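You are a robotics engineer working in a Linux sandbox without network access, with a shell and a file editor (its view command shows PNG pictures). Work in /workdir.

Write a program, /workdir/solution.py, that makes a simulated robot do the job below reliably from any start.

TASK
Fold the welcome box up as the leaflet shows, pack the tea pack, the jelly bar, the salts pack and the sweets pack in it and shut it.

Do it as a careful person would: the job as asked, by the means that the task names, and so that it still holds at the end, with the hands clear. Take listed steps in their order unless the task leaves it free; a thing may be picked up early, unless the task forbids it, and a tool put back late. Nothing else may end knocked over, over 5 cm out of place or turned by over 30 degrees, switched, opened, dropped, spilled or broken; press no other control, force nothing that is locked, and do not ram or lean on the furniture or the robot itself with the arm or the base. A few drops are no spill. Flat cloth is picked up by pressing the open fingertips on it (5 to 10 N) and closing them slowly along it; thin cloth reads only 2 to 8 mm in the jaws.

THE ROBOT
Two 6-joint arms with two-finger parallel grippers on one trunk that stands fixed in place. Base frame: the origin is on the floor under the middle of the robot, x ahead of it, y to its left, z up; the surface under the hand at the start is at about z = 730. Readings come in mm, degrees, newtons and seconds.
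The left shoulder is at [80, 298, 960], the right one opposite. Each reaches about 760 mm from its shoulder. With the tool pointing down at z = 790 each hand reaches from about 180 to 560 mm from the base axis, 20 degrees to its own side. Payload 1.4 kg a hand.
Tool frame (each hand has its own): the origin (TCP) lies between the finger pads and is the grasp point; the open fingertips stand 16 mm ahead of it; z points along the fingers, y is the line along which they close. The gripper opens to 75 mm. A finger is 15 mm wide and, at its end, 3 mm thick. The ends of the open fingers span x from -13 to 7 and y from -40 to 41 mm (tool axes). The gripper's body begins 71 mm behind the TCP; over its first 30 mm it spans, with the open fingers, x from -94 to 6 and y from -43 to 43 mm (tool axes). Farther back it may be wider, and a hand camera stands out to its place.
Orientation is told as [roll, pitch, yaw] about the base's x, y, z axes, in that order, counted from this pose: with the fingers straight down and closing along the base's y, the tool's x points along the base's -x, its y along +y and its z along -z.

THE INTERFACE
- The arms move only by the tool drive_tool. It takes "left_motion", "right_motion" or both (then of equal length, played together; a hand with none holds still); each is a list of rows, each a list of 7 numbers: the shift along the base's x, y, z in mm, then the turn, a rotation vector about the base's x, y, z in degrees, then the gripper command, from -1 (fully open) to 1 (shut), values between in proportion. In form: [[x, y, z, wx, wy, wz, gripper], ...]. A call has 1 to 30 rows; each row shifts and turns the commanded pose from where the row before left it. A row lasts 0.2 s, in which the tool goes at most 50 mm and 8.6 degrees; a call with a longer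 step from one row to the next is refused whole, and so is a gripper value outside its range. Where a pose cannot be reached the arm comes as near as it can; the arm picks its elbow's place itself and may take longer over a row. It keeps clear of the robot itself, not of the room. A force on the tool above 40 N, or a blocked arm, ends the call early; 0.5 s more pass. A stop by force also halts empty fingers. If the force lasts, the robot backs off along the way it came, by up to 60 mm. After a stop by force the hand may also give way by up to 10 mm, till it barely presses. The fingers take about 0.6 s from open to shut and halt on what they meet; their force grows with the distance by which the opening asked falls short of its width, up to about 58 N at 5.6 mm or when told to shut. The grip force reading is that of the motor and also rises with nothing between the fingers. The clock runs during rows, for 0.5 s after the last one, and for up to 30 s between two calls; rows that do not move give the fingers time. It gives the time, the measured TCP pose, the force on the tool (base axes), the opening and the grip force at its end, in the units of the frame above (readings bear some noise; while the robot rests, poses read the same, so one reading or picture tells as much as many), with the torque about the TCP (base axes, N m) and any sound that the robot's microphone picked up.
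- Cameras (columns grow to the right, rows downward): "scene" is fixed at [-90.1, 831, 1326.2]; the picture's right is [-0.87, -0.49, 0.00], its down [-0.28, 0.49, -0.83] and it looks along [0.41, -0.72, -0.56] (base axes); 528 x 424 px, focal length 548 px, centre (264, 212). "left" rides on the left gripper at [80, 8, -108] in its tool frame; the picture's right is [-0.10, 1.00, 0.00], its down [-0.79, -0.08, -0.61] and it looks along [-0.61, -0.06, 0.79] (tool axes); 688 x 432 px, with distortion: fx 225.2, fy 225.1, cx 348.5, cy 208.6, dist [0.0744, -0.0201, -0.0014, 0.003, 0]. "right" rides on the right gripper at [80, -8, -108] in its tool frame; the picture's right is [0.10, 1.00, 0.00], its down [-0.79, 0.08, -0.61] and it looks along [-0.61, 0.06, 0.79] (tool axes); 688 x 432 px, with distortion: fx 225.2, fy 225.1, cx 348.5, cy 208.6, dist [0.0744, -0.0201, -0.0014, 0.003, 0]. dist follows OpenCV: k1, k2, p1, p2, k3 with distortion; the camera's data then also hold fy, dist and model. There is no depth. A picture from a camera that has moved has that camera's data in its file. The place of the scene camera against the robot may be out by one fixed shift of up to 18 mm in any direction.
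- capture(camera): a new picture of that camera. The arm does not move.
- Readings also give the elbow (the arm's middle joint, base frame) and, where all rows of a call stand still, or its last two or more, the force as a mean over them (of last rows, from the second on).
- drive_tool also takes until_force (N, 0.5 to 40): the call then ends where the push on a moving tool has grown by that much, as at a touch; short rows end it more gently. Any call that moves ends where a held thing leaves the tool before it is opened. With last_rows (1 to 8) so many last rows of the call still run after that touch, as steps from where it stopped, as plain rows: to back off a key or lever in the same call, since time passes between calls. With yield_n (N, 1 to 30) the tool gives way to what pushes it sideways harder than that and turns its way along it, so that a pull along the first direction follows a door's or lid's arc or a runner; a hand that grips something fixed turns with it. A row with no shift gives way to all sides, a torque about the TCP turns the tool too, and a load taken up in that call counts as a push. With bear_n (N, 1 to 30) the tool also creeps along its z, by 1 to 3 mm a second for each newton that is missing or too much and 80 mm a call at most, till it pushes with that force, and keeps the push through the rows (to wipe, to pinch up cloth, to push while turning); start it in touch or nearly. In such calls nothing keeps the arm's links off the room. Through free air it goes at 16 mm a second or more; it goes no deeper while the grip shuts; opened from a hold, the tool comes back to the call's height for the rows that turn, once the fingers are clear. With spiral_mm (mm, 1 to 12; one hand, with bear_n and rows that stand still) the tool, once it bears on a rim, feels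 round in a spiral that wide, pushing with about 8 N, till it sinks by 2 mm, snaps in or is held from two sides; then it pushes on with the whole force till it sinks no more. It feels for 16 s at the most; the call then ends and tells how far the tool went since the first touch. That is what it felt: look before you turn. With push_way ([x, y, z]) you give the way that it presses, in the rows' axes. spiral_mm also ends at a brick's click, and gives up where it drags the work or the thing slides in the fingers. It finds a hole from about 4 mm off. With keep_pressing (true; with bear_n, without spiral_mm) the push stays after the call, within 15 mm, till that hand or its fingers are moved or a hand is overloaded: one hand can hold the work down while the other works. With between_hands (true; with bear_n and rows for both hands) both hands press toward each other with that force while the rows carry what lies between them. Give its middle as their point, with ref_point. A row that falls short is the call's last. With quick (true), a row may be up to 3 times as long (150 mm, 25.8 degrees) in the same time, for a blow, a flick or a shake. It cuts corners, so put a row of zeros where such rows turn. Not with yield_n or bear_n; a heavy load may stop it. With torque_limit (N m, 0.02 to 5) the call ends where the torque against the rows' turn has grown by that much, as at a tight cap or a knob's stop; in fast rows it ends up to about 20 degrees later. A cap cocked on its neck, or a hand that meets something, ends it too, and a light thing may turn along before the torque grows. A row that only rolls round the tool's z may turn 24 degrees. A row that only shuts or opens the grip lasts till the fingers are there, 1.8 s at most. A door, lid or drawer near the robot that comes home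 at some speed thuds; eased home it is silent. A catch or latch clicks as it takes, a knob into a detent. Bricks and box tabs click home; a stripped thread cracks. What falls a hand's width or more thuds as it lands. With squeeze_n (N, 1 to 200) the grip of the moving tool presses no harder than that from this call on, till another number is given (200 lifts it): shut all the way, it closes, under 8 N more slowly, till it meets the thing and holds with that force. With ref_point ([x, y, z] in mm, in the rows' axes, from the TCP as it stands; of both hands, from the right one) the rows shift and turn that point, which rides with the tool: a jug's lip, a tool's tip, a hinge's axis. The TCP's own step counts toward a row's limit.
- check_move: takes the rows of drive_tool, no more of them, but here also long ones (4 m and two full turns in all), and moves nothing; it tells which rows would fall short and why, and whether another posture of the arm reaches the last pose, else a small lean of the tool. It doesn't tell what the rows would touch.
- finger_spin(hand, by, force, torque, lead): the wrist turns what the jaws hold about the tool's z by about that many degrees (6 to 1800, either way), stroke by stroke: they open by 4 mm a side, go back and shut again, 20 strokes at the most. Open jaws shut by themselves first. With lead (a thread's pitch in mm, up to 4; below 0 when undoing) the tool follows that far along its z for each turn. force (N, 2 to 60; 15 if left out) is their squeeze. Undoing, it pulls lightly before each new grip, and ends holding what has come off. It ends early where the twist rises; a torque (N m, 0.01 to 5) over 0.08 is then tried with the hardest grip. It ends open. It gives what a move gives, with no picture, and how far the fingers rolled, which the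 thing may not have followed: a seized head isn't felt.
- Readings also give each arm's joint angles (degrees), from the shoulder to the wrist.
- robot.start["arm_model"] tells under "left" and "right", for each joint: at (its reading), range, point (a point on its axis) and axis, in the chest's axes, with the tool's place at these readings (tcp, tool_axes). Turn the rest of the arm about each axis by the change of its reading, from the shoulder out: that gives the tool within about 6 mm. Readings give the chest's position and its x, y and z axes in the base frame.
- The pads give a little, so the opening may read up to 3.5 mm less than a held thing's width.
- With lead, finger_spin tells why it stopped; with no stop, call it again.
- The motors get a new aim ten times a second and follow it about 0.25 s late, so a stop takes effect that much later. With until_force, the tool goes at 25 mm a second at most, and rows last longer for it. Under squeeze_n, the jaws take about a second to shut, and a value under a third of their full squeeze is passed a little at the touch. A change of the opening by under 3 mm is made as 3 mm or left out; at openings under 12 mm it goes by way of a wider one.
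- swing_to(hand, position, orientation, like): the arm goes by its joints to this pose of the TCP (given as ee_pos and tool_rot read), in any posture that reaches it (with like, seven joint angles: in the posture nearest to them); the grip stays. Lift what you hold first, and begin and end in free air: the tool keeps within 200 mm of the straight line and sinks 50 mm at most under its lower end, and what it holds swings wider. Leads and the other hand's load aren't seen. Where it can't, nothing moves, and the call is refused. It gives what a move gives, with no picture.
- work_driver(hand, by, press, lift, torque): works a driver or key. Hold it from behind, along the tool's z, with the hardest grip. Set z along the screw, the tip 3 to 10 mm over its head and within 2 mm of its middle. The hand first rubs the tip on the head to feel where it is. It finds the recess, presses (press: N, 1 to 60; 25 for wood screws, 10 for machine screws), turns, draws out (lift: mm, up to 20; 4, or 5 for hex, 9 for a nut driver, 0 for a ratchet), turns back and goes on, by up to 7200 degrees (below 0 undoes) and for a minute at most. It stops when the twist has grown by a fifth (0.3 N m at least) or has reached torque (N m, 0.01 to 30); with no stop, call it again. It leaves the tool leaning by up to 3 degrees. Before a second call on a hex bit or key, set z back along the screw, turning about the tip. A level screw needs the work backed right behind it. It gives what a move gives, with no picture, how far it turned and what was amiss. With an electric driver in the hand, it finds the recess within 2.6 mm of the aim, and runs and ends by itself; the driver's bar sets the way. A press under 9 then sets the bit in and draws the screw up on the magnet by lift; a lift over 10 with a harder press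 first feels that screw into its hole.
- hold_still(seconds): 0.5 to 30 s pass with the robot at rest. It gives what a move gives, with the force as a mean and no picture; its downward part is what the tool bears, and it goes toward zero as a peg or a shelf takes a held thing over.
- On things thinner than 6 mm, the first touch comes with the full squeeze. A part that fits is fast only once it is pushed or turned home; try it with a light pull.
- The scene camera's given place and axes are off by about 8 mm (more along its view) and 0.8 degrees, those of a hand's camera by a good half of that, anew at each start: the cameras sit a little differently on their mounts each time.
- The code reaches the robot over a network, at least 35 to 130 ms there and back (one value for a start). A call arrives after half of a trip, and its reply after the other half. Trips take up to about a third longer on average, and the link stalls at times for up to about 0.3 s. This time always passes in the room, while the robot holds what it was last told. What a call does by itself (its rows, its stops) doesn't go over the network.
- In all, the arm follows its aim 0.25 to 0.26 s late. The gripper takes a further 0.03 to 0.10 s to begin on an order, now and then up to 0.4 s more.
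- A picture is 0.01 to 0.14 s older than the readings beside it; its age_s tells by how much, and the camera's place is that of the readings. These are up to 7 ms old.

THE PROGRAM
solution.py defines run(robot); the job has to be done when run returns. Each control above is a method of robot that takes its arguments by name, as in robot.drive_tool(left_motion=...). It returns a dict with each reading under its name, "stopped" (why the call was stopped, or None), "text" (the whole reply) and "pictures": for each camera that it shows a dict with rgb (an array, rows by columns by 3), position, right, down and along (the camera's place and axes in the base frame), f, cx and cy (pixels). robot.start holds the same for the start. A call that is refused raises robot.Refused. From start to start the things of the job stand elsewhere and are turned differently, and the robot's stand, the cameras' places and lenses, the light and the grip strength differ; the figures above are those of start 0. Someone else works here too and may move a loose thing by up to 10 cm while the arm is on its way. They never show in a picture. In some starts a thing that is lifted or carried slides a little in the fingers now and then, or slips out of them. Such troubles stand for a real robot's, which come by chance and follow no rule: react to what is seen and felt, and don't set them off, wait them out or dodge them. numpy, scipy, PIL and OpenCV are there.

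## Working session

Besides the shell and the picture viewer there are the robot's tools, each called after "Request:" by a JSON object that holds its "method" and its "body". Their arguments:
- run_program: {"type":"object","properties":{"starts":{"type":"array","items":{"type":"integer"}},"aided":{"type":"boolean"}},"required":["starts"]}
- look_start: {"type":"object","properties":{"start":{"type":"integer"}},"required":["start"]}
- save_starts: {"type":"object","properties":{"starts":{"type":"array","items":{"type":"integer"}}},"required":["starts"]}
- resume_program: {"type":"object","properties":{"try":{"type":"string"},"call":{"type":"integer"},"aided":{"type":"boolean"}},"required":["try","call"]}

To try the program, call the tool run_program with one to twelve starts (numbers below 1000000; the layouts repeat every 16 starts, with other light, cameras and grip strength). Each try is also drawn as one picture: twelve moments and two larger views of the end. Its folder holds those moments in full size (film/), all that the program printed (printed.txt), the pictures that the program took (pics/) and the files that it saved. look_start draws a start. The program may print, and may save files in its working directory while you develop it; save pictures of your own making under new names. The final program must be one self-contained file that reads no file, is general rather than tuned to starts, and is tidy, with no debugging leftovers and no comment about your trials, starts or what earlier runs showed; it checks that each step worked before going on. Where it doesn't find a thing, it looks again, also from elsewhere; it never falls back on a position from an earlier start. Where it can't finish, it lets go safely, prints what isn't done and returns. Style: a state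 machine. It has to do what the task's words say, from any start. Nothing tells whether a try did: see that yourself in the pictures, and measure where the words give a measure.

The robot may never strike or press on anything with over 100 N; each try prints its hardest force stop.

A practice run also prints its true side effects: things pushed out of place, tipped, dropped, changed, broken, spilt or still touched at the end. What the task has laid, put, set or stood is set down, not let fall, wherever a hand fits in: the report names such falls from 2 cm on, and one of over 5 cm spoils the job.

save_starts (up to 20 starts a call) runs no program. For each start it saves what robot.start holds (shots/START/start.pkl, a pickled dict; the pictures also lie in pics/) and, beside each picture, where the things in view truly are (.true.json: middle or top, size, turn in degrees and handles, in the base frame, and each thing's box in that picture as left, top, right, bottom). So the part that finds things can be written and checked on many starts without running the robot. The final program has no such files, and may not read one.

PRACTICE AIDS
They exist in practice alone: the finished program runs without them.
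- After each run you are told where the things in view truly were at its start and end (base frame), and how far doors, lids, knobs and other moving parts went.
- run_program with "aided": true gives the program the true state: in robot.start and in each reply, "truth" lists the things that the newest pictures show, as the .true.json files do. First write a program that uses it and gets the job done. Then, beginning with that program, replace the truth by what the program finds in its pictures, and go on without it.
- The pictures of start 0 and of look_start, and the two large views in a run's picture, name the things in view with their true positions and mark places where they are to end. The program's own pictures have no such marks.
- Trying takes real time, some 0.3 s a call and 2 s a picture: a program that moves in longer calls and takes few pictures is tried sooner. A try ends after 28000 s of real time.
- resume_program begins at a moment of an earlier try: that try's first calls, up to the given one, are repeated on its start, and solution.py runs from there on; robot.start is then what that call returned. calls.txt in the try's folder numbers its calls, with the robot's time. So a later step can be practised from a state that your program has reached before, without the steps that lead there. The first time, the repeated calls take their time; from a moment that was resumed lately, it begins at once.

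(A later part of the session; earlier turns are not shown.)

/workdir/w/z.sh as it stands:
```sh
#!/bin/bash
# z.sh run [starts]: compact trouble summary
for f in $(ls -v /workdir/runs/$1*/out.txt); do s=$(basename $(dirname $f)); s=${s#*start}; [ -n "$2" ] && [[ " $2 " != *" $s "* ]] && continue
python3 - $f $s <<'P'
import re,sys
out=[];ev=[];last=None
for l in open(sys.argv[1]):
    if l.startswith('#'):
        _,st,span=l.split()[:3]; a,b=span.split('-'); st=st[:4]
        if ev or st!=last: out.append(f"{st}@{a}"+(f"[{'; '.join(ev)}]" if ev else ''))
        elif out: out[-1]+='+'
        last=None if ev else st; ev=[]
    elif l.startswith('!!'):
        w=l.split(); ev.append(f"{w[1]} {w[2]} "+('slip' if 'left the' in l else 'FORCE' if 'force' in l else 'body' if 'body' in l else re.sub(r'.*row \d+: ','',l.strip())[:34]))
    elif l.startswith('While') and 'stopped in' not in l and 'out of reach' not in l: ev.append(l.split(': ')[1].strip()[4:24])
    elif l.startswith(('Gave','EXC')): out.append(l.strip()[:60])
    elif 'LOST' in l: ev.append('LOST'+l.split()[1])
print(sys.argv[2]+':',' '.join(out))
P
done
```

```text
truly, at the start (base frame, mm): welcome box middle [319.0, 37.0, 731.0], turned -73.0 degrees; tea pack middle [449.0, 267.0, 738.0], turned -142.0 degrees; welcome box inside top [323.0, 38.0, 732.0], turned -73.0 degrees; jelly bar middle [510.0, 150.0, 740.0], turned 49.0 degrees; salts pack middle [436.0, -255.0, 738.0], turned -5.0 degrees; sweets pack middle [268.0, -297.0, 738.0], turned -119.0 degrees; welcome box right inner wall middle [374.0, -138.0, 731.0], turned to -0.0 degrees (shut 90.0, open 0.0); welcome box left back ear middle [364.0, 172.0, 731.0], turned to 0.0 degrees (shut 90.0, open 0.0); welcome box right wall top middle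 [365.0, -109.0, 731.0], turned to -0.0 degrees (shut 90.0, open 0.0); welcome box right outer wall middle [356.0, -80.0, 731.0], turned to -0.0 degrees (shut 90.0, open 0.0); welcome box left outer wall middle [283.0, 153.0, 731.0], turned to 0.0 degrees (shut 90.0, open 0.0); welcome box left wall top middle [274.0, 183.0, 731.0], turned to -0.0 degrees (shut 90.0, open 0.0); welcome box left inner wall middle [265.0, 212.0, 731.0], turned to -0.0 degrees (shut 90.0, open 0.0); welcome box left lid wing middle [450.0, 189.0, 731.0], turned to 0.0 degrees (shut 90.0, open 0.0); welcome box right front ear middle [275.0, -98.0, 731.0], turned to -0.0 degrees (shut 90.0, open 0.0); welcome box right back ear middle [433.0, -49.0, 731.0], turned to 0.0 degrees (shut 90.0, open 0.0)
truly, at the end (base frame, mm): welcome box middle [380.0, 10.0, 731.0], turned -100.0 degrees; tea pack middle [482.0, 338.0, 738.0], turned -180.0 degrees; welcome box inside top [384.0, 9.0, 732.0], turned -100.0 degrees; jelly bar middle [380.0, 336.0, 738.0], turned 1.0 degrees; salts pack middle [436.0, -323.0, 738.0], turned 0.0 degrees; sweets pack middle [372.0, -404.0, 738.0], turned -179.0 degrees; welcome box left inner wall middle [408.0, 173.0, 785.0], turned to 0.4 degrees (shut 90.0, open 0.0); welcome box right wall top middle [356.0, -127.0, 766.0], turned to 83.2 degrees (shut 90.0, open 0.0); welcome box left wall top middle [404.0, 149.0, 766.0], turned to 0.2 degrees (shut 90.0, open 0.0); welcome box right lid wing middle [449.0, -110.0, 840.0], turned to -9.7 degrees (shut 90.0, open 0.0); welcome box left lid wing middle [481.0, 100.0, 841.0], turned to 0.0 degrees (shut 90.0, open 0.0); welcome box right inner wall middle [360.0, -104.0, 751.0], turned to 98.4 degrees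 (shut 90.0, open 0.0); welcome box right outer wall middle [360.0, -105.0, 747.0], turned to 34.9 degrees (shut 90.0, open 0.0); welcome box right front ear middle [328.0, -75.0, 761.0], turned to 86.9 degrees (shut 90.0, open 0.0); welcome box left outer wall middle [399.0, 124.0, 748.0], turned to 36.5 degrees (shut 90.0, open 0.0); welcome box left front ear middle [360.0, 107.0, 761.0], turned to 86.8 degrees (shut 90.0, open 0.0)
truly, parts that move: welcome box right inner wall turns from 90 (shut) to 0 (open) degrees: -0 at the start, -0 to 111.6 on the way, 98.4 at the end; welcome box left back ear turns from 90 (shut) to 0 (open) degrees: 0 at the start, -5 to 143.3 on the way, 83.9 at the end; welcome box right wall top turns from 90 (shut) to 0 (open) degrees: -0 at the start, -0.1 to 102 on the way, 83.2 at the end; welcome box right outer wall turns from 90 (shut) to 0 (open) degrees: -0 at the start, -0.1 to 90.5 on the way, 34.9 at the end; welcome box left outer wall turns from 90 (shut) to 0 (open) degrees: 0 at the start, -0.1 to 87.2 on the way, 36.5 at the end; welcome box left wall top turns from 90 (shut) to 0 (open) degrees: -0 at the start, -0.7 to 6.5 on the way, 0.2 at the end; welcome box left inner wall turns from 90 (shut) to 0 (open) degrees: -0 at the start, -0 to 6 on the way, 0.4 at the end; welcome box left lid wing turns from 90 (shut) to 0 (open) degrees: 0 at the start, 0 to 0.1 on the way, 0 at the end

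start 130: the program ran to its end; ended at 835 s after 518 calls; force stops 0; side effects: none; picture: runs/105_start130/film.png
truly, at the start (base frame, mm): welcome box middle [398.0, 131.0, 731.0], turned -99.0 degrees; tea pack middle [239.0, 445.0, 738.0], turned 133.0 degrees; welcome box inside top [402.0, 131.0, 732.0], turned -99.0 degrees; jelly bar middle [400.0, 489.0, 738.0], turned 78.0 degrees; salts pack middle [558.0, -172.0, 738.0], turned 18.0 degrees; sweets pack middle [467.0, -122.0, 738.0], turned -171.0 degrees; welcome box right front ear middle [299.0, 30.0, 731.0], turned to -0.0 degrees (shut 90.0, open 0.0); welcome box left front ear middle [334.0, 258.0, 731.0], turned to -0.0 degrees (shut 90.0, open 0.0); welcome box left inner wall middle [426.0, 312.0, 731.0], turned to 0.0 degrees (shut 90.0, open 0.0); welcome box left wall top middle [421.0, 282.0, 731.0], turned to 0.0 degrees (shut 90.0, open 0.0); welcome box right wall top middle [375.0, -20.0, 731.0], turned to 0.0 degrees (shut 90.0, open 0.0); welcome box right inner wall middle [370.0, -50.0, 731.0], turned to 0.0 degrees (shut 90.0, open 0.0); welcome box left outer wall middle [417.0, 252.0, 731.0], turned to -0.0 degrees (shut 90.0, open 0.0); welcome box right outer wall middle [380.0, 11.0, 731.0], turned to -0.0 degrees (shut 90.0, open 0.0); welcome box front wall middle [315.0, 144.0, 731.0], turned to 0.0 degrees (shut 90.0, open 0.0); welcome box left back ear middle [498.0, 233.0, 731.0], turned to 0.0 degrees (shut 90.0, open 0.0)
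truly, at the end (base frame, mm): welcome box left wall top middle [373.0, 89.0, 788.0], turned to 87.2 degrees (shut 90.0, open 0.0); welcome box left outer wall middle [374.0, 92.0, 760.0], turned to 89.5 degrees (shut 90.0, open 0.0); welcome box right outer wall middle [361.0, -95.0, 760.0], turned to 89.5 degrees (shut 90.0, open 0.0); welcome box left inner wall middle [373.0, 87.0, 760.0], turned to 92.5 degrees (shut 90.0, open 0.0); welcome box right wall top middle [361.0, -93.0, 788.0], turned to 88.2 degrees (shut 90.0, open 0.0); welcome box right inner wall middle [361.0, -90.0, 760.0], turned to 91.4 degrees (shut 90.0, open 0.0); welcome box front wall middle [311.0, 2.0, 759.0], turned to 89.3 degrees (shut 90.0, open 0.0); welcome box lid middle [367.0, -2.0, 786.0], turned to 91.1 degrees (shut 90.0, open 0.0); welcome box leaflet middle [775.0, 226.0, 863.0], turned -90.0 degrees
truly, parts that move: welcome box right front ear turns from 90 (shut) to 0 (open) degrees: -0 at the start, -4.8 to 145.3 on the way, 89.5 at the end; welcome box left front ear turns from 90 (shut) to 0 (open) degrees: -0 at the start, -1.1 to 149.5 on the way, 89.5 at the end; welcome box left inner wall turns from 90 (shut) to 0 (open) degrees: 0 at the start, 0 to 105.6 on the way, 92.5 at the end; welcome box left wall top turns from 90 (shut) to 0 (open) degrees: 0 at the start, -0.3 to 101 on the way, 87.2 at the end; welcome box right wall top turns from 90 (shut) to 0 (open) degrees: 0 at the start, -0.2 to 100.9 on the way, 88.2 at the end; welcome box right inner wall turns from 90 (shut) to 0 (open) degrees: 0 at the start, 0 to 103.9 on the way, 91.4 at the end; welcome box left outer wall turns from 90 (shut) to 0 (open) degrees: -0 at the start, -0 to 90.5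 on the way, 89.5 at the end; welcome box right outer wall turns from 90 (shut) to 0 (open) degrees: -0 at the start, -1 to 90.5 on the way, 89.5 at the end

start 135: the program ran to its end; ended at 837 s after 550 calls; force stops 0; side effects: none; picture: runs/105_start135/film.png
truly, at the start (base frame, mm): welcome box middle [503.0, 32.0, 731.0], turned 141.0 degrees; tea pack middle [462.0, 402.0, 738.0], turned 25.0 degrees; welcome box inside top [500.0, 29.0, 732.0], turned 141.0 degrees; jelly bar middle [400.0, 323.0, 738.0], turned -5.0 degrees; salts pack middle [472.0, -335.0, 738.0], turned 140.0 degrees; sweets pack middle [268.0, -239.0, 738.0], turned 69.0 degrees; welcome box tuck flap middle [348.0, -162.0, 731.0], turned to -0.0 degrees (shut 90.0, open 0.0); welcome box lid middle [398.0, -99.0, 731.0], turned to -0.0 degrees (shut 90.0, open 0.0); welcome box left lid wing middle [480.0, -167.0, 731.0], turned to 0.0 degrees (shut 90.0, open 0.0); welcome box right lid wing middle [314.0, -35.0, 731.0], turned to 0.0 degrees (shut 90.0, open 0.0); welcome box back wall middle [450.0, -34.0, 731.0], turned to -0.0 degrees (shut 90.0, open 0.0); welcome box left back ear middle [541.0, -105.0, 731.0], turned to 0.0 degrees (shut 90.0, open 0.0); welcome box right back ear middle [360.0, 39.0, 731.0], turned to 0.0 degrees (shut 90.0, open 0.0); welcome box right inner wall middle [359.0, 146.0, 731.0], turned to 0.0 degrees (shut 90.0, open 0.0); welcome box right wall top middle [383.0, 127.0, 731.0], turned to 0.0 degrees (shut 90.0, open 0.0); welcome box right outer wall middle [407.0, 108.0, 731.0], turned to -0.0 degrees (shut 90.0, open 0.0)
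truly, at the end (base frame, mm): welcome box right outer wall middle [357.0, -96.0, 760.0], turned to 89.5 degrees (shut 90.0, open 0.0); welcome box right wall top middle [357.0, -94.0, 788.0], turned to 88.5 degrees (shut 90.0, open 0.0); welcome box left outer wall middle [380.0, 90.0, 760.0], turned to 89.5 degrees (shut 90.0, open 0.0); welcome box left wall top middle [379.0, 88.0, 788.0], turned to 89.1 degrees (shut 90.0, open 0.0); welcome box right inner wall middle [357.0, -91.0, 760.0], turned to 91.1 degrees (shut 90.0, open 0.0); welcome box left inner wall middle [379.0, 85.0, 760.0], turned to 90.5 degrees (shut 90.0, open 0.0); welcome box right lid wing middle [357.0, -86.0, 765.0], turned to 94.5 degrees (shut 90.0, open 0.0); welcome box left lid wing middle [378.0, 80.0, 765.0], turned to 94.4 degrees (shut 90.0, open 0.0); welcome box tuck flap middle [314.0, 4.0, 758.0], turned to 88.4 degrees (shut 90.0, open 0.0); welcome box front wall middle [312.0, 4.0, 759.0], turned to 89.3 degrees (shut 90.0, open 0.0); welcome box lid middle [368.0, -3.0, 786.0], turned to 91.2 degrees (shut 90.0, open 0.0)
truly, parts that move: welcome box tuck flap turns from 90 (shut) to 0 (open) degrees: -0 at the start, -0 to 120.8 on the way, 88.4 at the end; welcome box lid turns from 90 (shut) to 0 (open) degrees: -0 at the start, -2.3 to 91.2 on the way, 91.2 at the end; welcome box left lid wing turns from 90 (shut) to 0 (open) degrees: 0 at the start, -1.3 to 167 on the way, 94.4 at the end; welcome box right lid wing turns from 90 (shut) to 0 (open) degrees: 0 at the start, -32.9 to 169.3 on the way, 94.5 at the end; welcome box back wall turns from 90 (shut) to 0 (open) degrees: -0 at the start, -0.2 to 142.5 on the way, 91 at the end; welcome box left back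 ear turns from 90 (shut) to 0 (open) degrees: 0 at the start, -6.4 to 141.4 on the way, 89.5 at the end; welcome box right back ear turns from 90 (shut) to 0 (open) degrees: 0 at the start, -4.8 to 145.2 on the way, 89.5 at the end; welcome box right inner wall turns from 90 (shut) to 0 (open) degrees: 0 at the start, 0 to 106.3 on the way, 91.1 at the end

start 136: the program ran to its end; ended at 995 s after 634 calls; force stops 0; side effects: none; picture: runs/105_start136/film.png
truly, at the start (base frame, mm): welcome box middle [455.0, 49.0, 731.0], turned -90.0 degrees; tea pack middle [584.0, 331.0, 738.0], turned -26.0 degrees; welcome box inside top [459.0, 49.0, 732.0], turned -90.0 degrees; jelly bar middle [452.0, 388.0, 738.0], turned 179.0 degrees; salts pack middle [392.0, -210.0, 738.0], turned -132.0 degrees; sweets pack middle [604.0, -169.0, 738.0], turned -18.0 degrees; welcome box right front ear middle [372.0, -66.0, 731.0], turned to -0.0 degrees (shut 90.0, open 0.0); welcome box right wall top middle [455.0, -103.0, 731.0], turned to 0.0 degrees (shut 90.0, open 0.0); welcome box right outer wall middle [455.0, -73.0, 731.0], turned to 0.0 degrees (shut 90.0, open 0.0); welcome box right inner wall middle [455.0, -134.0, 731.0], turned to 0.0 degrees (shut 90.0, open 0.0); welcome box front wall middle [371.0, 50.0, 731.0], turned to 0.0 degrees (shut 90.0, open 0.0); welcome box right back ear middle [538.0, -66.0, 731.0], turned to 0.0 degrees (shut 90.0, open 0.0); welcome box back wall middle [540.0, 49.0, 731.0], turned to -0.0 degrees (shut 90.0, open 0.0); welcome box left front ear middle [372.0, 165.0, 731.0], turned to -0.0 degrees (shut 90.0, open 0.0); welcome box left outer wall middle [455.0, 171.0, 731.0], turned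 to -0.0 degrees (shut 90.0, open 0.0); welcome box right lid wing middle [624.0, -57.0, 731.0], turned to 0.0 degrees (shut 90.0, open 0.0)
truly, at the end (base frame, mm): welcome box right wall top middle [391.0, -84.0, 788.0], turned to 87.3 degrees (shut 90.0, open 0.0); welcome box right outer wall middle [391.0, -86.0, 760.0], turned to 89.5 degrees (shut 90.0, open 0.0); welcome box left outer wall middle [385.0, 101.0, 760.0], turned to 89.5 degrees (shut 90.0, open 0.0); welcome box right inner wall middle [391.0, -81.0, 760.0], turned to 91.9 degrees (shut 90.0, open 0.0); welcome box left wall top middle [385.0, 99.0, 788.0], turned to 91.1 degrees (shut 90.0, open 0.0); welcome box left inner wall middle [385.0, 96.0, 760.0], turned to 88.2 degrees (shut 90.0, open 0.0); welcome box right lid wing middle [390.0, -75.0, 765.0], turned to 96.2 degrees (shut 90.0, open 0.0); welcome box left lid wing middle [384.0, 91.0, 765.0], turned to 93.2 degrees (shut 90.0, open 0.0); welcome box tuck flap middle [334.0, 6.0, 758.0], turned to 88.7 degrees (shut 90.0, open 0.0); welcome box front wall middle [332.0, 6.0, 759.0], turned to 89.2 degrees (shut 90.0, open 0.0); welcome box lid middle [388.0, 8.0, 786.0], turned to 90.9 degrees (shut 90.0, open 0.0)
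truly, parts that move: welcome box right front ear turns from 90 (shut) to 0 (open) degrees: -0 at the start, -4.2 to 142.2 on the way, 89.5 at the end; welcome box right wall top turns from 90 (shut) to 0 (open) degrees: 0 at the start, -1.3 to 100.7 on the way, 87.3 at the end; welcome box right outer wall turns from 90 (shut) to 0 (open) degrees: 0 at the start, -3.6 to 90.5 on the way, 89.5 at the end; welcome box right inner wall turns from 90 (shut) to 0 (open) degrees: 0 at the start, -1.1 to 107.6 on the way, 91.9 at the end; welcome box front wall turns from 90 (shut) to 0 (open) degrees: 0 at the start, 0 to 142.2 on the way, 89.2 at the end; welcome box right back ear turns from 90 (shut) to 0 (open) degrees: 0 at the start, -4.7 to 147.9 on the way, 89.5 at the end; welcome box back wall turns from 90 (shut) to 0 (open) degrees: -0 at the start, -0 to 142.6 on the way, 91.2 at the end; welcome box left front ear turns from 90 (shut) to 0 (open) degrees: -0 at the start, -1.2 to 148.8 on the way, 89.5 at the end

start 137: the program ran to its end; ended at 835 s after 555 calls; force stops 1, the hardest at 40 N; side effects: none; picture: runs/105_start137/film.png
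truly, at the start (base frame, mm): welcome box middle [414.0, -52.0, 731.0], turned -158.0 degrees; tea pack middle [493.0, 212.0, 738.0], turned -30.0 degrees; welcome box inside top [416.0, -56.0, 732.0], turned -158.0 degrees; jelly bar middle [542.0, 336.0, 738.0], turned -168.0 degrees; salts pack middle [564.0, -346.0, 738.0], turned -145.0 degrees; sweets pack middle [313.0, -341.0, 738.0], turned -123.0 degrees; welcome box right back ear middle [339.0, -173.0, 731.0], turned to 0.0 degrees (shut 90.0, open 0.0); welcome box right lid wing middle [381.0, -250.0, 731.0], turned to 0.0 degrees (shut 90.0, open 0.0); welcome box back wall middle [447.0, -130.0, 731.0], turned to -0.0 degrees (shut 90.0, open 0.0); welcome box lid middle [478.0, -207.0, 731.0], turned to -0.0 degrees (shut 90.0, open 0.0); welcome box right outer wall middle [302.0, -99.0, 731.0], turned to -0.0 degrees (shut 90.0, open 0.0); welcome box right wall top middle [273.0, -110.0, 731.0], turned to -0.0 degrees (shut 90.0, open 0.0); welcome box right inner wall middle [245.0, -122.0, 731.0], turned to -0.0 degrees (shut 90.0, open 0.0); welcome box tuck flap middle [509.0, -282.0, 731.0], turned to -0.0 degrees (shut 90.0, open 0.0); welcome box right front ear middle [276.0, -20.0, 731.0], turned to -0.0 degrees (shut 90.0, open 0.0); welcome box left back ear middle [553.0, -85.0, 731.0], turned to 0.0 degrees (shut 90.0, open 0.0)
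truly, at the end (base frame, mm): welcome box right outer wall middle [355.0, -79.0, 760.0], turned to 89.5 degrees (shut 90.0, open 0.0); welcome box right wall top middle [355.0, -77.0, 788.0], turned to 89.2 degrees (shut 90.0, open 0.0); welcome box left outer wall middle [372.0, 107.0, 760.0], turned to 89.5 degrees (shut 90.0, open 0.0); welcome box left wall top middle [371.0, 105.0, 788.0], turned to 89.5 degrees (shut 90.0, open 0.0); welcome box right inner wall middle [356.0, -74.0, 760.0], turned to 90.5 degrees (shut 90.0, open 0.0); welcome box left inner wall middle [371.0, 102.0, 760.0], turned to 90.2 degrees (shut 90.0, open 0.0); welcome box left lid wing middle [370.0, 97.0, 765.0], turned to 95.2 degrees (shut 90.0, open 0.0); welcome box front wall middle [307.0, 19.0, 759.0], turned to 89.1 degrees (shut 90.0, open 0.0); welcome box lid middle [363.0, 14.0, 786.0], turned to 90.8 degrees (shut 90.0, open 0.0)
truly, parts that move: welcome box right back ear turns from 90 (shut) to 0 (open) degrees: 0 at the start, -4.4 to 143.6 on the way, 89.5 at the end; welcome box right lid wing turns from 90 (shut) to 0 (open) degrees: 0 at the start, -39.2 to 168.7 on the way, 95.8 at the end; welcome box back wall turns from 90 (shut) to 0 (open) degrees: -0 at the start, -0.1 to 142.5 on the way, 91.3 at the end; welcome box lid turns from 90 (shut) to 0 (open) degrees: -0 at the start, -5.5 to 90.8 on the way, 90.8 at the end; welcome box right outer wall turns from 90 (shut) to 0 (open) degrees: -0 at the start, -0.7 to 90.5 on the way, 89.5 at the end; welcome box right wall top turns from 90 (shut) to 0 (open) degrees: -0 at the start, -0.4 to 100.8 on the way, 89.2 at the end; welcome box right inner wall turns from 90 (shut) to 0 (open) degrees: -0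 at the start, -0 to 107.1 on the way, 90.5 at the end; welcome box tuck flap turns from 90 (shut) to 0 (open) degrees: -0 at the start, -0 to 131.7 on the way, 88.7 at the end

start 143: the program ran to its end; ended at 881 s after 554 calls; force stops 0; side effects: none; picture: runs/105_start143/film.png
truly, at the start (base frame, mm): welcome box middle [327.0, 84.0, 731.0], turned -125.0 degrees; tea pack middle [600.0, 433.0, 738.0], turned 2.0 degrees; welcome box inside top [331.0, 81.0, 732.0], turned -125.0 degrees; jelly bar middle [504.0, 325.0, 738.0], turned -139.0 degrees; salts pack middle [520.0, -114.0, 740.0], turned 156.0 degrees; sweets pack middle [305.0, -142.0, 738.0], turned -80.0 degrees; welcome box right wall top middle [240.0, -42.0, 731.0], turned to -0.0 degrees (shut 90.0, open 0.0); welcome box right outer wall middle [258.0, -17.0, 731.0], turned to 0.0 degrees (shut 90.0, open 0.0); welcome box right inner wall middle [223.0, -67.0, 731.0], turned to -0.0 degrees (shut 90.0, open 0.0); welcome box right back ear middle [330.0, -59.0, 731.0], turned to 0.0 degrees (shut 90.0, open 0.0); welcome box left front ear middle [325.0, 226.0, 731.0], turned to -0.0 degrees (shut 90.0, open 0.0); welcome box right front ear middle [194.0, 36.0, 731.0], turned to 0.0 degrees (shut 90.0, open 0.0); welcome box left outer wall middle [397.0, 184.0, 731.0], turned to -0.0 degrees (shut 90.0, open 0.0); welcome box left wall top middle [414.0, 209.0, 731.0], turned to -0.0 degrees (shut 90.0, open 0.0); welcome box left inner wall middle [432.0, 234.0, 731.0], turned to -0.0 degrees (shut 90.0, open 0.0); welcome box front wall middle [258.0, 131.0, 731.0], turned to 0.0 degrees (shut 90.0, open 0.0)
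truly, at the end (base frame, mm): welcome box left outer wall middle [377.0, 91.0, 760.0], turned to 89.5 degrees (shut 90.0, open 0.0); welcome box left wall top middle [377.0, 88.0, 788.0], turned to 87.5 degrees (shut 90.0, open 0.0); welcome box right outer wall middle [354.0, -95.0, 760.0], turned to 89.5 degrees (shut 90.0, open 0.0); welcome box right wall top middle [355.0, -93.0, 788.0], turned to 89.3 degrees (shut 90.0, open 0.0); welcome box left inner wall middle [377.0, 86.0, 760.0], turned to 92.1 degrees (shut 90.0, open 0.0); welcome box right inner wall middle [355.0, -90.0, 760.0], turned to 90.3 degrees (shut 90.0, open 0.0); welcome box left lid wing middle [375.0, 81.0, 765.0], turned to 94.9 degrees (shut 90.0, open 0.0); welcome box front wall middle [310.0, 5.0, 759.0], turned to 89.1 degrees (shut 90.0, open 0.0); welcome box lid middle [366.0, -2.0, 786.0], turned to 90.8 degrees (shut 90.0, open 0.0); welcome box leaflet middle [770.0, 111.0, 863.0], turned -102.0 degrees
truly, parts that move: welcome box right wall top turns from 90 (shut) to 0 (open) degrees: -0 at the start, -0.3 to 99 on the way, 89.3 at the end; welcome box right outer wall turns from 90 (shut) to 0 (open) degrees: 0 at the start, -2.1 to 90.5 on the way, 89.5 at the end; welcome box right inner wall turns from 90 (shut) to 0 (open) degrees: -0 at the start, -0.1 to 108.4 on the way, 90.3 at the end; welcome box right back ear turns from 90 (shut) to 0 (open) degrees: 0 at the start, -4.7 to 137.4 on the way, 89.5 at the end; welcome box left front ear turns from 90 (shut) to 0 (open) degrees: -0 at the start, -1.1 to 140.8 on the way, 89.5 at the end; welcome box right front ear turns from 90 (shut) to 0 (open) degrees: 0 at the start, -6.1 to 145.7 on the way, 89.5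 at the end; welcome box left outer wall turns from 90 (shut) to 0 (open) degrees: -0 at the start, -0 to 90.5 on the way, 89.5 at the end; welcome box left wall top turns from 90 (shut) to 0 (open) degrees: -0 at the start, -1.1 to 101.2 on the way, 87.5 at the end
```

```bash
cd /workdir && bash w/z.sh 105; echo; tail -8 src/i_packing.py; grep -n "PACK\|spot\|While" runs/105_start121/out.txt | tail -22 | cut -c1-130
```

```text
118: SURV@0 CLEA@6++ ALIG@39++ BACK@81[107 lift_by_ear:71 FORCE] BACK@116 FRON@164[199 lift_by_ear:72 FORCE] FRON@208+ EARS@252+ SIDE@314+ LOCK@360+ PACK@475+++++++ WING@543++ LID@581+
120: SURV@0 CLEA@6+ ALIG@28++ BACK@72 FRON@112[143 lift_by_ear:70 slip] FRON@160 EARS@176+ SIDE@222+ LOCK@268+ PACK@376+ PACK@393[401 stow:124 slip; pack isn't in the fi] PACK@413[428 stow:124 slip; pack isn't in the fi] PACK@440+++++ WING@498++ LID@596+
121: SURV@0 CLEA@6+ ALIG@28++++ BACK@104 FRON@143+ EARS@203+ SIDE@249+ LOCK@295+ PACK@411+++++ PACK@462[pack isn't in the fi] PACK@476[ck isn't where it wa] PACK@487 WING@490++ LID@538+
122: SURV@0 CLEA@6++ ALIG@39+ BACK@65 FRON@97[129 lift_by_ear:71 slip] FRON@145 EARS@161+ SIDE@207+ LOCK@253+ PACK@366+++++++ WING@464++ LID@502+
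123: SURV@0 CLEA@6[14 draw_nearer:92 body; 18 withdraw:140 body] SURV@22 CLEA@28[36 draw_nearer:92 body; 40 withdraw:140 body] SURV@44 CLEA@50[56 hover:47 body; 60 withdraw:140 body] SURV@64 CLEA@70[76 hover:47 body; 80 withdraw:140 body] SURV@84 CLEA@90[96 hover:47 body; 100 withdraw:140 body] SURV@104 Gave up: clearing the packs from around the blank didn't wor
124: SURV@0 CLEA@6 ALIG@17+++ BACK@77 FRON@116[147 lift_by_ear:70 slip] FRON@164 EARS@180+ SIDE@242+ LOCK@288++ PACK@469+++ PACK@509[520 stow:124 slip; pack isn't in the fi] PACK@532+++ WING@576++ LID@614+
126: SURV@0 CLEA@6[pack isn't in the fi] SURV@16 CLEA@22+++ ALIG@66+ BACK@93 FRON@125+ EARS@185+ SIDE@231+ LOCK@277[331 stroke_down:201 FORCE] LOCK@340++++ Gave up: locking the side walls didn't work. Not done: locki
130: SURV@0 CLEA@6[15 set_aside:110 slip] CLEA@18 ALIG@29++ BACK@73 FRON@105[136 lift_by_ear:70 slip] FRON@153 EARS@169+ SIDE@215+ LOCK@261+ PACK@375++++++++ WING@451++ LID@489+
135: SURV@0 CLEA@6 ALIG@17+++++ BACK@114 FRON@146[177 lift_by_ear:70 slip] FRON@194 EARS@210+ SIDE@256+ LOCK@302+ PACK@415+++++++ WING@483++ LID@521+
136: SURV@0 CLEA@6+ ALIG@28++ BACK@72 FRON@104+ EARS@165+ SIDE@211+ LOCK@257+ PACK@369+++++++ WING@467++ LID@575+
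137: SURV@0 CLEA@6+ ALIG@28++++ BACK@104 FRON@136[146 slide:87 FORCE] FRON@154+ EARS@214+ SIDE@260+ LOCK@306+ PACK@420+++++++ WING@488++ LID@526+
143: SURV@0[LOST2; LOST5; LOST8] CLEA@12 CLEA@23[31 set_aside:108 slip; pack isn't in the fi] SURV@36 CLEA@42 ALIG@53++ BACK@97[127 bend_over:99 joint 4 at its end (1 is at the sh] FRON@135+ EARS@196+ SIDE@258+ LOCK@304+ PACK@419+++++++ WING@487++ LID@525+


def lies_inside(hands, pack):
    """Look down into the carton for the pack's colour."""
    hands.move({pack.side: over_berth(hands, pack, 125, 60, x=0)})
    picture = hands.look(pack.side)
    pixels = np.vstack([np.argwhere(ndimage.binary_opening(pack.mask(picture, pale=True)))[:, ::-1], (0, 0)])
    spots = hands.local(LEFT, picture.on_level(pixels, TABLE + PACK_HEIGHT * (pack.layer + 1)))
    return np.sum(np.all(np.abs(spots[:, :2]) < (BASE_X, BASE_Y - 5), axis=1)) > 150
3:  spot tea (514 210 -36) 2.1 err (21 -2 -6)
4:  spot jel (570 327 9) 3.4 err (28 -9 -3)
5:  spot sal (533 -350 27) 2.5 err (-31 -4 -8)
8:  spot swe (298 -340 57) 1.6 err (-15 1 0)
12:  spot tea (501 199 -33) 1.3 err (8 -13 -3)
24:  spot sal (548 -357 33) 1.2 err (-16 -11 -2)
388:  spot tea (466 333 1) 1.4 err (14 -18 -2)
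400:# PACK 411-425 t=632 B(373 8 0)-5 BW=89 FW=89 LBE=90 LFE=90 LIW=90 LOW=90 LWT=90
404:# PACK 425-428 t=635 B(373 8 0)-5 LFE=90 LIW=90 LOW=90 LWT=90 RFE=90 RIW=89 RLW=-19 ROW=90 RWT=91
407:  spot jel (556 317 10) 1.4 err (14 -19 -2)
419:# PACK 428-442 t=653 B(374 7 0)-5 BW=89 FW=89 LBE=90 LFE=90 LIW=90 LOW=90 LWT=90
423:# PACK 442-445 t=656 B(374 7 0)-5 LFE=90 LIW=90 LOW=90 LWT=90 RFE=90 RIW=89 RLW=-19 ROW=90 RWT=91
426:  spot sal (482 -413 1) 1.1 err (-11 -18 -1)
438:# PACK 445-459 t=674 B(374 7 0)-5 BW=89 FW=89 RBE=90 RFE=90 RIW=89 RLW=-19 ROW=90 RWT=91
442:# PACK 459-462 t=677 B(374 7 0)-5 LFE=90 LIW=90 LOW=90 LWT=90 RFE=90 RIW=89 RLW=-19 ROW=90 RWT=91
445:  spot swe (304 -353 55) 0.9 err (-9 -12 -2)
449:While packing: the pack isn't in the fingers
457:# PACK 462-476 t=700 B(374 7 0)-5 LFE=90 LIW=90 LOW=90 LWT=90 RFE=90 RIW=89 RLW=-19 ROW=90 RWT=91
460:  spot swe none
461:While packing: a pack isn't where it was
469:# PACK 476-487 t=716 B(374 7 0)-5 LFE=90 LIW=90 LOW=90 LWT=90 RFE=90 RIW=89 RLW=-19 ROW=90 RWT=91
473:# PACK 487-490 t=720 B(374 7 0)-5 LFE=90 LIW=90 LOW=90 LWT=90 RFE=90 RIW=89 RLW=-19 ROW=90 RWT=91
```

```bash
cd /workdir && head -60 runs/105_start123/out.txt | cut -c1-170; tail -12 runs/105_start123/out.txt | cut -c1-170
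```

```text
  1 view_from:85 l(399 169 201) e(-1 -1 1) F(-2 1 -1) | r(398 170 201) e(-2 0 1) F(-1 0 0) B(307 12 0)38  
= 2 review 0.75  err (-5 -6 3) 
  spot tea (391 312 88) 1.2 err (-18 -3 3)
  spot sal (601 -234 -75) 2.5 err (4 6 4)
  4 view_from:85 l(194 273 219) e(1 -1 -1) F(0 0 0) | r(-248 244 220) e(1 0 0) F(1 0 2) B(307 12 0)38  
= 5 review 0.72  err (-4 1 2) 
  spot jel (203 285 -86) 2.7 err (-11 -2 3)
  spot swe (213 -246 -12) 1.6 err (4 0 2)
# SURVEY 0-6 t=7 B(307 12 0)38 
  10 hover:47 l(114 266 78) e(1 0 1) F(1 0 1) w15.8 B(307 12 0)38  
  11 hover:48 look l d (2 1 1) err (-4 1 2) 
  spot jel (200 285 -87) 0.7 err (-14 -2 2)
  14 draw_nearer:92 l(113 268 72) e(-80 -21 55) F(1 0 0) w15.8 B(307 12 0)38  
!! 14 draw_nearer:92  (1 0 0) (0 0 0) row 1 (row 1: the arm would meet the robot's body; short by 8.0 mm and 0.0 degrees)
While clearing the packs from around the blank: a pose was out of reach
  15 withdraw:137 l(113 268 71) e(0 0 0) F(0 0 0) B(307 12 0)38  
  18 withdraw:140 l(113 268 71) e(0 -20 -58) F(1 1 -1) B(307 12 0)38  
!! 18 withdraw:140  (1 1 -1) (1 0 0) row 1 (row 1: the arm would meet the robot's body; short by 16.0 mm and 0.0 degrees)
  19 withdraw:137 l(113 268 71) e(0 0 0) F(0 1 0) B(307 12 0)38  
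  20 withdraw:140 l(129 281 129) e(-1 0 -1) F(2 0 0) B(307 12 0)38  
  21 withdraw:137 r(-250 248 220) e(0 0 0) F(0 0 -1) B(307 12 0)38  
  22 withdraw:140 r(-263 263 264) e(0 1 -1) F(-1 1 -1) B(307 12 0)38  
# CLEAR 6-22 t=23 B(307 12 0)38 
  23 view_from:85 l(176 59 200) e(-1 1 1) F(-2 1 0) | r(-45 202 199) e(0 0 0) F(-2 0 0) B(307 12 0)38  
= 24 review 0.75  err (-4 -1 3) 
  spot tea (393 315 88) 1.4 err (-16 0 3)
  spot sal (601 -228 -79) 3.0 err (4 12 0)
  26 view_from:85 l(190 271 220) e(0 0 1) F(0 0 1) | r(-252 245 217) e(1 0 -2) F(2 0 0) B(307 12 0)38  
= 27 review 0.72  err (-3 2 2) 
  spot jel (202 287 -88) 1.9 err (-12 0 1)
  spot swe (214 -245 -11) 1.4 err (5 1 3)
# SURVEY 22-28 t=30 B(307 12 0)38 
  32 hover:47 l(115 266 80) e(3 0 4) F(0 1 1) w15.8 B(307 12 0)38  
  33 hover:48 look l d (0 1 0) err (-3 2 3) 
  spot jel (199 285 -87) 0.9 err (-15 -2 2)
  36 draw_nearer:92 l(116 267 80) e(-77 -19 64) F(-1 1 1) w15.8 B(307 12 0)38  
!! 36 draw_nearer:92  (-1 1 1) (0 0 -1) row 1 (row 1: the arm would meet the robot's body; short by 15.0 mm and 0.0 degrees)
While clearing the packs from around the blank: a pose was out of reach
  37 withdraw:137 l(115 268 79) e(0 0 0) F(0 0 1) B(307 12 0)38  
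  40 withdraw:140 l(115 268 79) e(0 -20 -50) F(0 0 0) B(307 12 0)38  
!! 40 withdraw:140  (0 0 0) (0 -1 0) row 1 (row 1: the arm would meet the robot's body; short by 17.0 mm and 0.0 degrees)
  41 withdraw:137 l(115 268 79) e(0 0 0) F(-1 0 1) B(307 12 0)38  
  42 withdraw:140 l(131 281 128) e(0 0 -1) F(-1 0 -1) B(307 12 0)38  
  43 withdraw:137 r(-253 247 217) e(0 0 -1) F(0 0 0) B(307 12 0)38  
  44 withdraw:140 r(-266 261 262) e(0 0 -1) F(-1 1 0) B(307 12 0)38  
# CLEAR 28-44 t=48 B(307 12 0)38 
  45 view_from:85 l(175 58 200) e(0 2 1) F(-1 1 -1) | r(-47 201 199) e(-1 0 0) F(-1 -1 -1) B(307 12 0)38  
= 46 review 0.75  err (-5 0 3) 
  spot tea (392 318 88) 1.4 err (-17 3 3)
  spot sal (601 -226 -79) 3.3 err (4 14 0)
  48 view_from:85 l(191 269 218) e(1 0 -1) F(1 0 0) | r(-252 246 218) e(2 1 -1) F(0 0 0) B(307 12 0)38  
= 49 review 0.72  err (-3 2 3) 
  spot jel (200 287 -87) 1.2 err (-14 0 2)
  spot swe (214 -246 -12) 1.5 err (5 0 2)
# SURVEY 44-50 t=56 B(307 12 0)38 
  56 hover:47 l(116 266 80) e(4 1 4) F(0 0 1) w15.8 B(307 12 0)38  
!! 56 hover:47  (0 0 1) (0 1 0) row 5 (row 5: the arm would meet the robot's body; short by 4.0 mm and 0.0 degrees)
While clearing the packs from around the blank: a pose was out of reach
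  57 withdraw:137 l(115 268 80) e(0 0 0) F(0 1 0) B(307 12 0)38  
  60 withdraw:140 l(115 268 80) e(0 -20 -49) F(0 0 0) B(307 12 0)38  
  spot tea (392 318 88) 1.2 err (-17 3 3)
  spot sal (599 -224 -77) 3.1 err (2 16 2)
  108 view_from:85 l(193 268 219) e(2 0 1) F(0 0 2) | r(-251 246 217) e(2 1 -2) F(1 0 0) B(307 12 0)38  
= 109 review 0.72  err (-3 3 3) LBE~-6/0
  spot jel (200 288 -87) 1.6 err (-14 1 2)
  spot swe (214 -246 -11) 1.4 err (5 0 3)
# SURVEY 104-110 t=125 B(307 12 0)38 
  111 withdraw:137 l(190 267 220) e(1 0 1) F(1 0 0) B(307 12 0)38  
  112 withdraw:140 l(202 282 265) e(1 -1 0) F(-1 -2 -1) B(307 12 0)38  
  113 withdraw:137 r(-253 247 216) e(1 0 -1) F(0 0 0) B(307 12 0)38  
  114 withdraw:140 r(-267 261 260) e(-1 1 -2) F(-2 1 -1) B(307 12 0)38  
Gave up: clearing the packs from around the blank didn't work. Not done: clearing the packs from around the blank; sliding the blank into reach; folding up the back wall;
```

```bash
cd /workdir; wc -l src/*.py; cat src/i_packing.py
```

```text
   122 src/a_geometry.py
   113 src/b_carton.py
   415 src/c_vision.py
   244 src/d_motion.py
    98 src/e_things.py
   114 src/f_hold.py
   139 src/g_walls.py
   221 src/h_sides.py
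   142 src/i_packing.py
   162 src/j_lid.py
   427 src/k_job.py
  2197 total


# ----------------------------------------------------------------------------- packing

CARRY_HEIGHT, RIM_HEIGHT = 24, 77
STOW_PITCH = 33     # with less, the hand's body meets the lid


class Grip:
    """How the jaws sit on a pack: along its length or across it, turned by twist against it."""

    def __init__(self, pack, lengthwise, twist, pitch):
        self.side, self.lengthwise, self.twist, self.pitch = pack.side, lengthwise, twist, pitch
        self.span = pack.size[0 if lengthwise else 1]
        self.opening = min(OPEN, self.span + 24)

    def pose(self, place, lift, width=0):
        point = vec(*place[:2], TABLE + PACK_HEIGHT / 2 + lift)
        return Goal(point, attitude(place[2] + self.twist, self.pitch), width, PAD)

    def fingertips(self, place):
        goal = self.pose(place, 0)
        return [goal.tcp + goal.frame @ vec(x, side * (self.opening / 2 + 4), 14) for x in (-14, 7) for side in SIDES]

    def check(self, hands):
        if not -7 < hands.arms[self.side].width - self.span < 4:
            raise Interrupted("the pack isn't in the fingers")


def choose_grip(hands, pack, others, pitches):
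    """A grip with one of these pitches that the arm can take where the pack lies."""
    outward = np.degrees(np.arctan2(pack.place[1] - pack.side * 298, pack.place[0] - 80))
    for lengthwise, pitch in product((False, True) if pack.size[0] < OPEN - 12 else (False,), pitches):
        first = wrap(pack.place[2] + 90 * lengthwise - outward, 180) + outward
        for yaw in (first, first - 180 * np.sign(first - outward)):
            grip = Grip(pack, lengthwise, yaw - pack.place[2], pitch)
            room = all(other.distance(grip.fingertips(pack.place)) > 7 for other in others)
            down = [grip.pose(pack.place, z) for z in (70, 47, 24, 0)]
            if room and abs(yaw) < 125 and hands.reaches(pack.side, *down):
                return grip
    return None


def hover(hands, pack, goal):
    """Go above a pack and look at it; True if it lies where it was thought to."""
    side, thought = pack.side, pack.place.copy()
    hands.move({side: goal})
    if not pack.spot([hands.look(side)]):
        pack.place = None
        raise Interrupted("a pack isn't where it was")
    return np.linalg.norm(pack.place[:2] - thought[:2]) < 22 and abs(pack.place[2] - thought[2]) < 12


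def pick(hands, pack, others, pitches):
    """Take a pack; returns the grip, or None if there is none to be had."""
    side = pack.side
    for _ in range(4):
        grip = choose_grip(hands, pack, others, pitches)
        if grip is None:
            return None
        if hover(hands, pack, grip.pose(pack.place, 70, grip.opening)):
            break
    hands.move({side: grip.pose(pack.place, 24, grip.opening)}, speed=120)
    hands.settle(side, (grip.opening - grip.span) / 3)
    hands.move({side: grip.pose(pack.place, 0, grip.opening)}, speed=TOUCH_SPEED)
    if hands.miss(side)[2] > 8:
        raise Interrupted("a finger has come down on a pack")
    hands.move({side: grip.pose(pack.place, 0)}, rest=3, squeeze_n=14)
    grip.check(hands)
    hands.move({side: grip.pose(pack.place, CARRY_HEIGHT)}, speed=100)
    grip.check(hands)
    return grip


def draw_nearer(hands, pack):
    """Press on a pack that can't be gripped where it lies, and slide it toward the middle of the hand's reach."""
    side = pack.side
    way = vec(400, side * 340, 0) - vec(*pack.place[:2], 0)
    way *= min(1, 100 / np.linalg.norm(way))
    outward = np.degrees(np.arctan2(pack.place[1] - side * 298, pack.place[0] - 80))

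    def pose(lift, share=0, push=(0, 0, 0)):
        return Goal(vec(*pack.place[:2], TABLE + PACK_HEIGHT + lift) + share * way, frame, 16, push=push)

    def stroke():
        return [pose(0, 0, -3 * Z), pose(0, 1, 1.2 * way / np.linalg.norm(way) - 3 * Z)]

    frame = attitude(-85 * side, 30)
    if pack.place[0] > 450 or not hands.reaches(side, pose(60, 0.15), *stroke(), pose(70, 1)):
        frame = attitude(outward, np.interp(pack.place[0], (280, 560), (0, 45)))
    hover(hands, pack, pose(60, 0.15))
    hands.move({side: [pose(20), pose(0), *stroke()]}, speed=(80, TOUCH_SPEED, 80, 70), rest=1)
    hands.move({side: [pose(0, 1), pose(70, 1)]}, speed=120)
    pack.place[:2] += way[:2]
    pack.spot([hands.look(side)])


def set_aside(hands, pack, others, blocked):
    """Put a pack on a free spot at its side of the carton, turned to suit the grip for stowing it."""
    side, grip = pack.side, pick(hands, pack, others, (25, 12, 36, 0, 45))
    if grip is None:
        return draw_nearer(hands, pack)
    spots = sorted(product(range(360, 481, 20), side * np.arange(330, 491, 20)),
                   key=lambda spot: np.linalg.norm(spot - pack.place[:2]) + abs(spot[1]))
    spots = [spot for spot in spots
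             if cdist([spot], blocked).min() > 70 and all(other.distance([spot]) > 62 for other in others)]
    place = vec(*spots[0], -grip.twist) if spots else pack.place
    hands.move({side: [grip.pose((pack.place + place) / 2, CARRY_HEIGHT), grip.pose(place, CARRY_HEIGHT)]})
    grip.check(hands)
    hands.move({side: grip.pose(place, -1)}, speed=TOUCH_SPEED, rest=1)
    hands.move({side: grip.pose(place, 0, grip.opening)}, rest=1, squeeze_n=200)
    hands.move({side: grip.pose(place, 75, grip.opening)}, speed=140)
    pack.place = place


def over_berth(hands, pack, lift, width=0, x=2, y=38):
    return hands.at(pack.side, (x, y, CARD + PACK_HEIGHT / 2 + lift), attitude(0, STOW_PITCH), width, anchor=PAD)


def stow(hands, pack, grip):
    """Carry a pack into the carton and set it down."""
    side, floor, y = pack.side, pack.layer * PACK_HEIGHT, min(38, 63 - grip.span / 2)
    pack.place = None
    hands.move({side: over_berth(hands, pack, CARRY_HEIGHT, x=-10, y=200)})
    hands.look(side)
    grip.check(hands)
    hands.move({side: [over_berth(hands, pack, RIM_HEIGHT, x=-10, y=170),
                       over_berth(hands, pack, RIM_HEIGHT, x=-4, y=y)]})
    hands.move({side: [over_berth(hands, pack, lift, y=y) for lift in (50, floor + 12)]}, speed=100)
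    hands.move({side: over_berth(hands, pack, floor - 1, y=y)}, speed=TOUCH_SPEED, rest=1)
    width = hands.arms[side].width + 8
    hands.move({side: hands.here(side, PAD).shifted(width=width)}, rest=2, squeeze_n=200)
    hands.move({side: [hands.goal[side].shifted(lift * Z) for lift in (30, 100 - floor)]}, speed=100)


def lies_inside(hands, pack):
    """Look down into the carton for the pack's colour."""
    hands.move({pack.side: over_berth(hands, pack, 125, 60, x=0)})
    picture = hands.look(pack.side)
    pixels = np.vstack([np.argwhere(ndimage.binary_opening(pack.mask(picture, pale=True)))[:, ::-1], (0, 0)])
    spots = hands.local(LEFT, picture.on_level(pixels, TABLE + PACK_HEIGHT * (pack.layer + 1)))
    return np.sum(np.all(np.abs(spots[:, :2]) < (BASE_X, BASE_Y - 5), axis=1)) > 150
```

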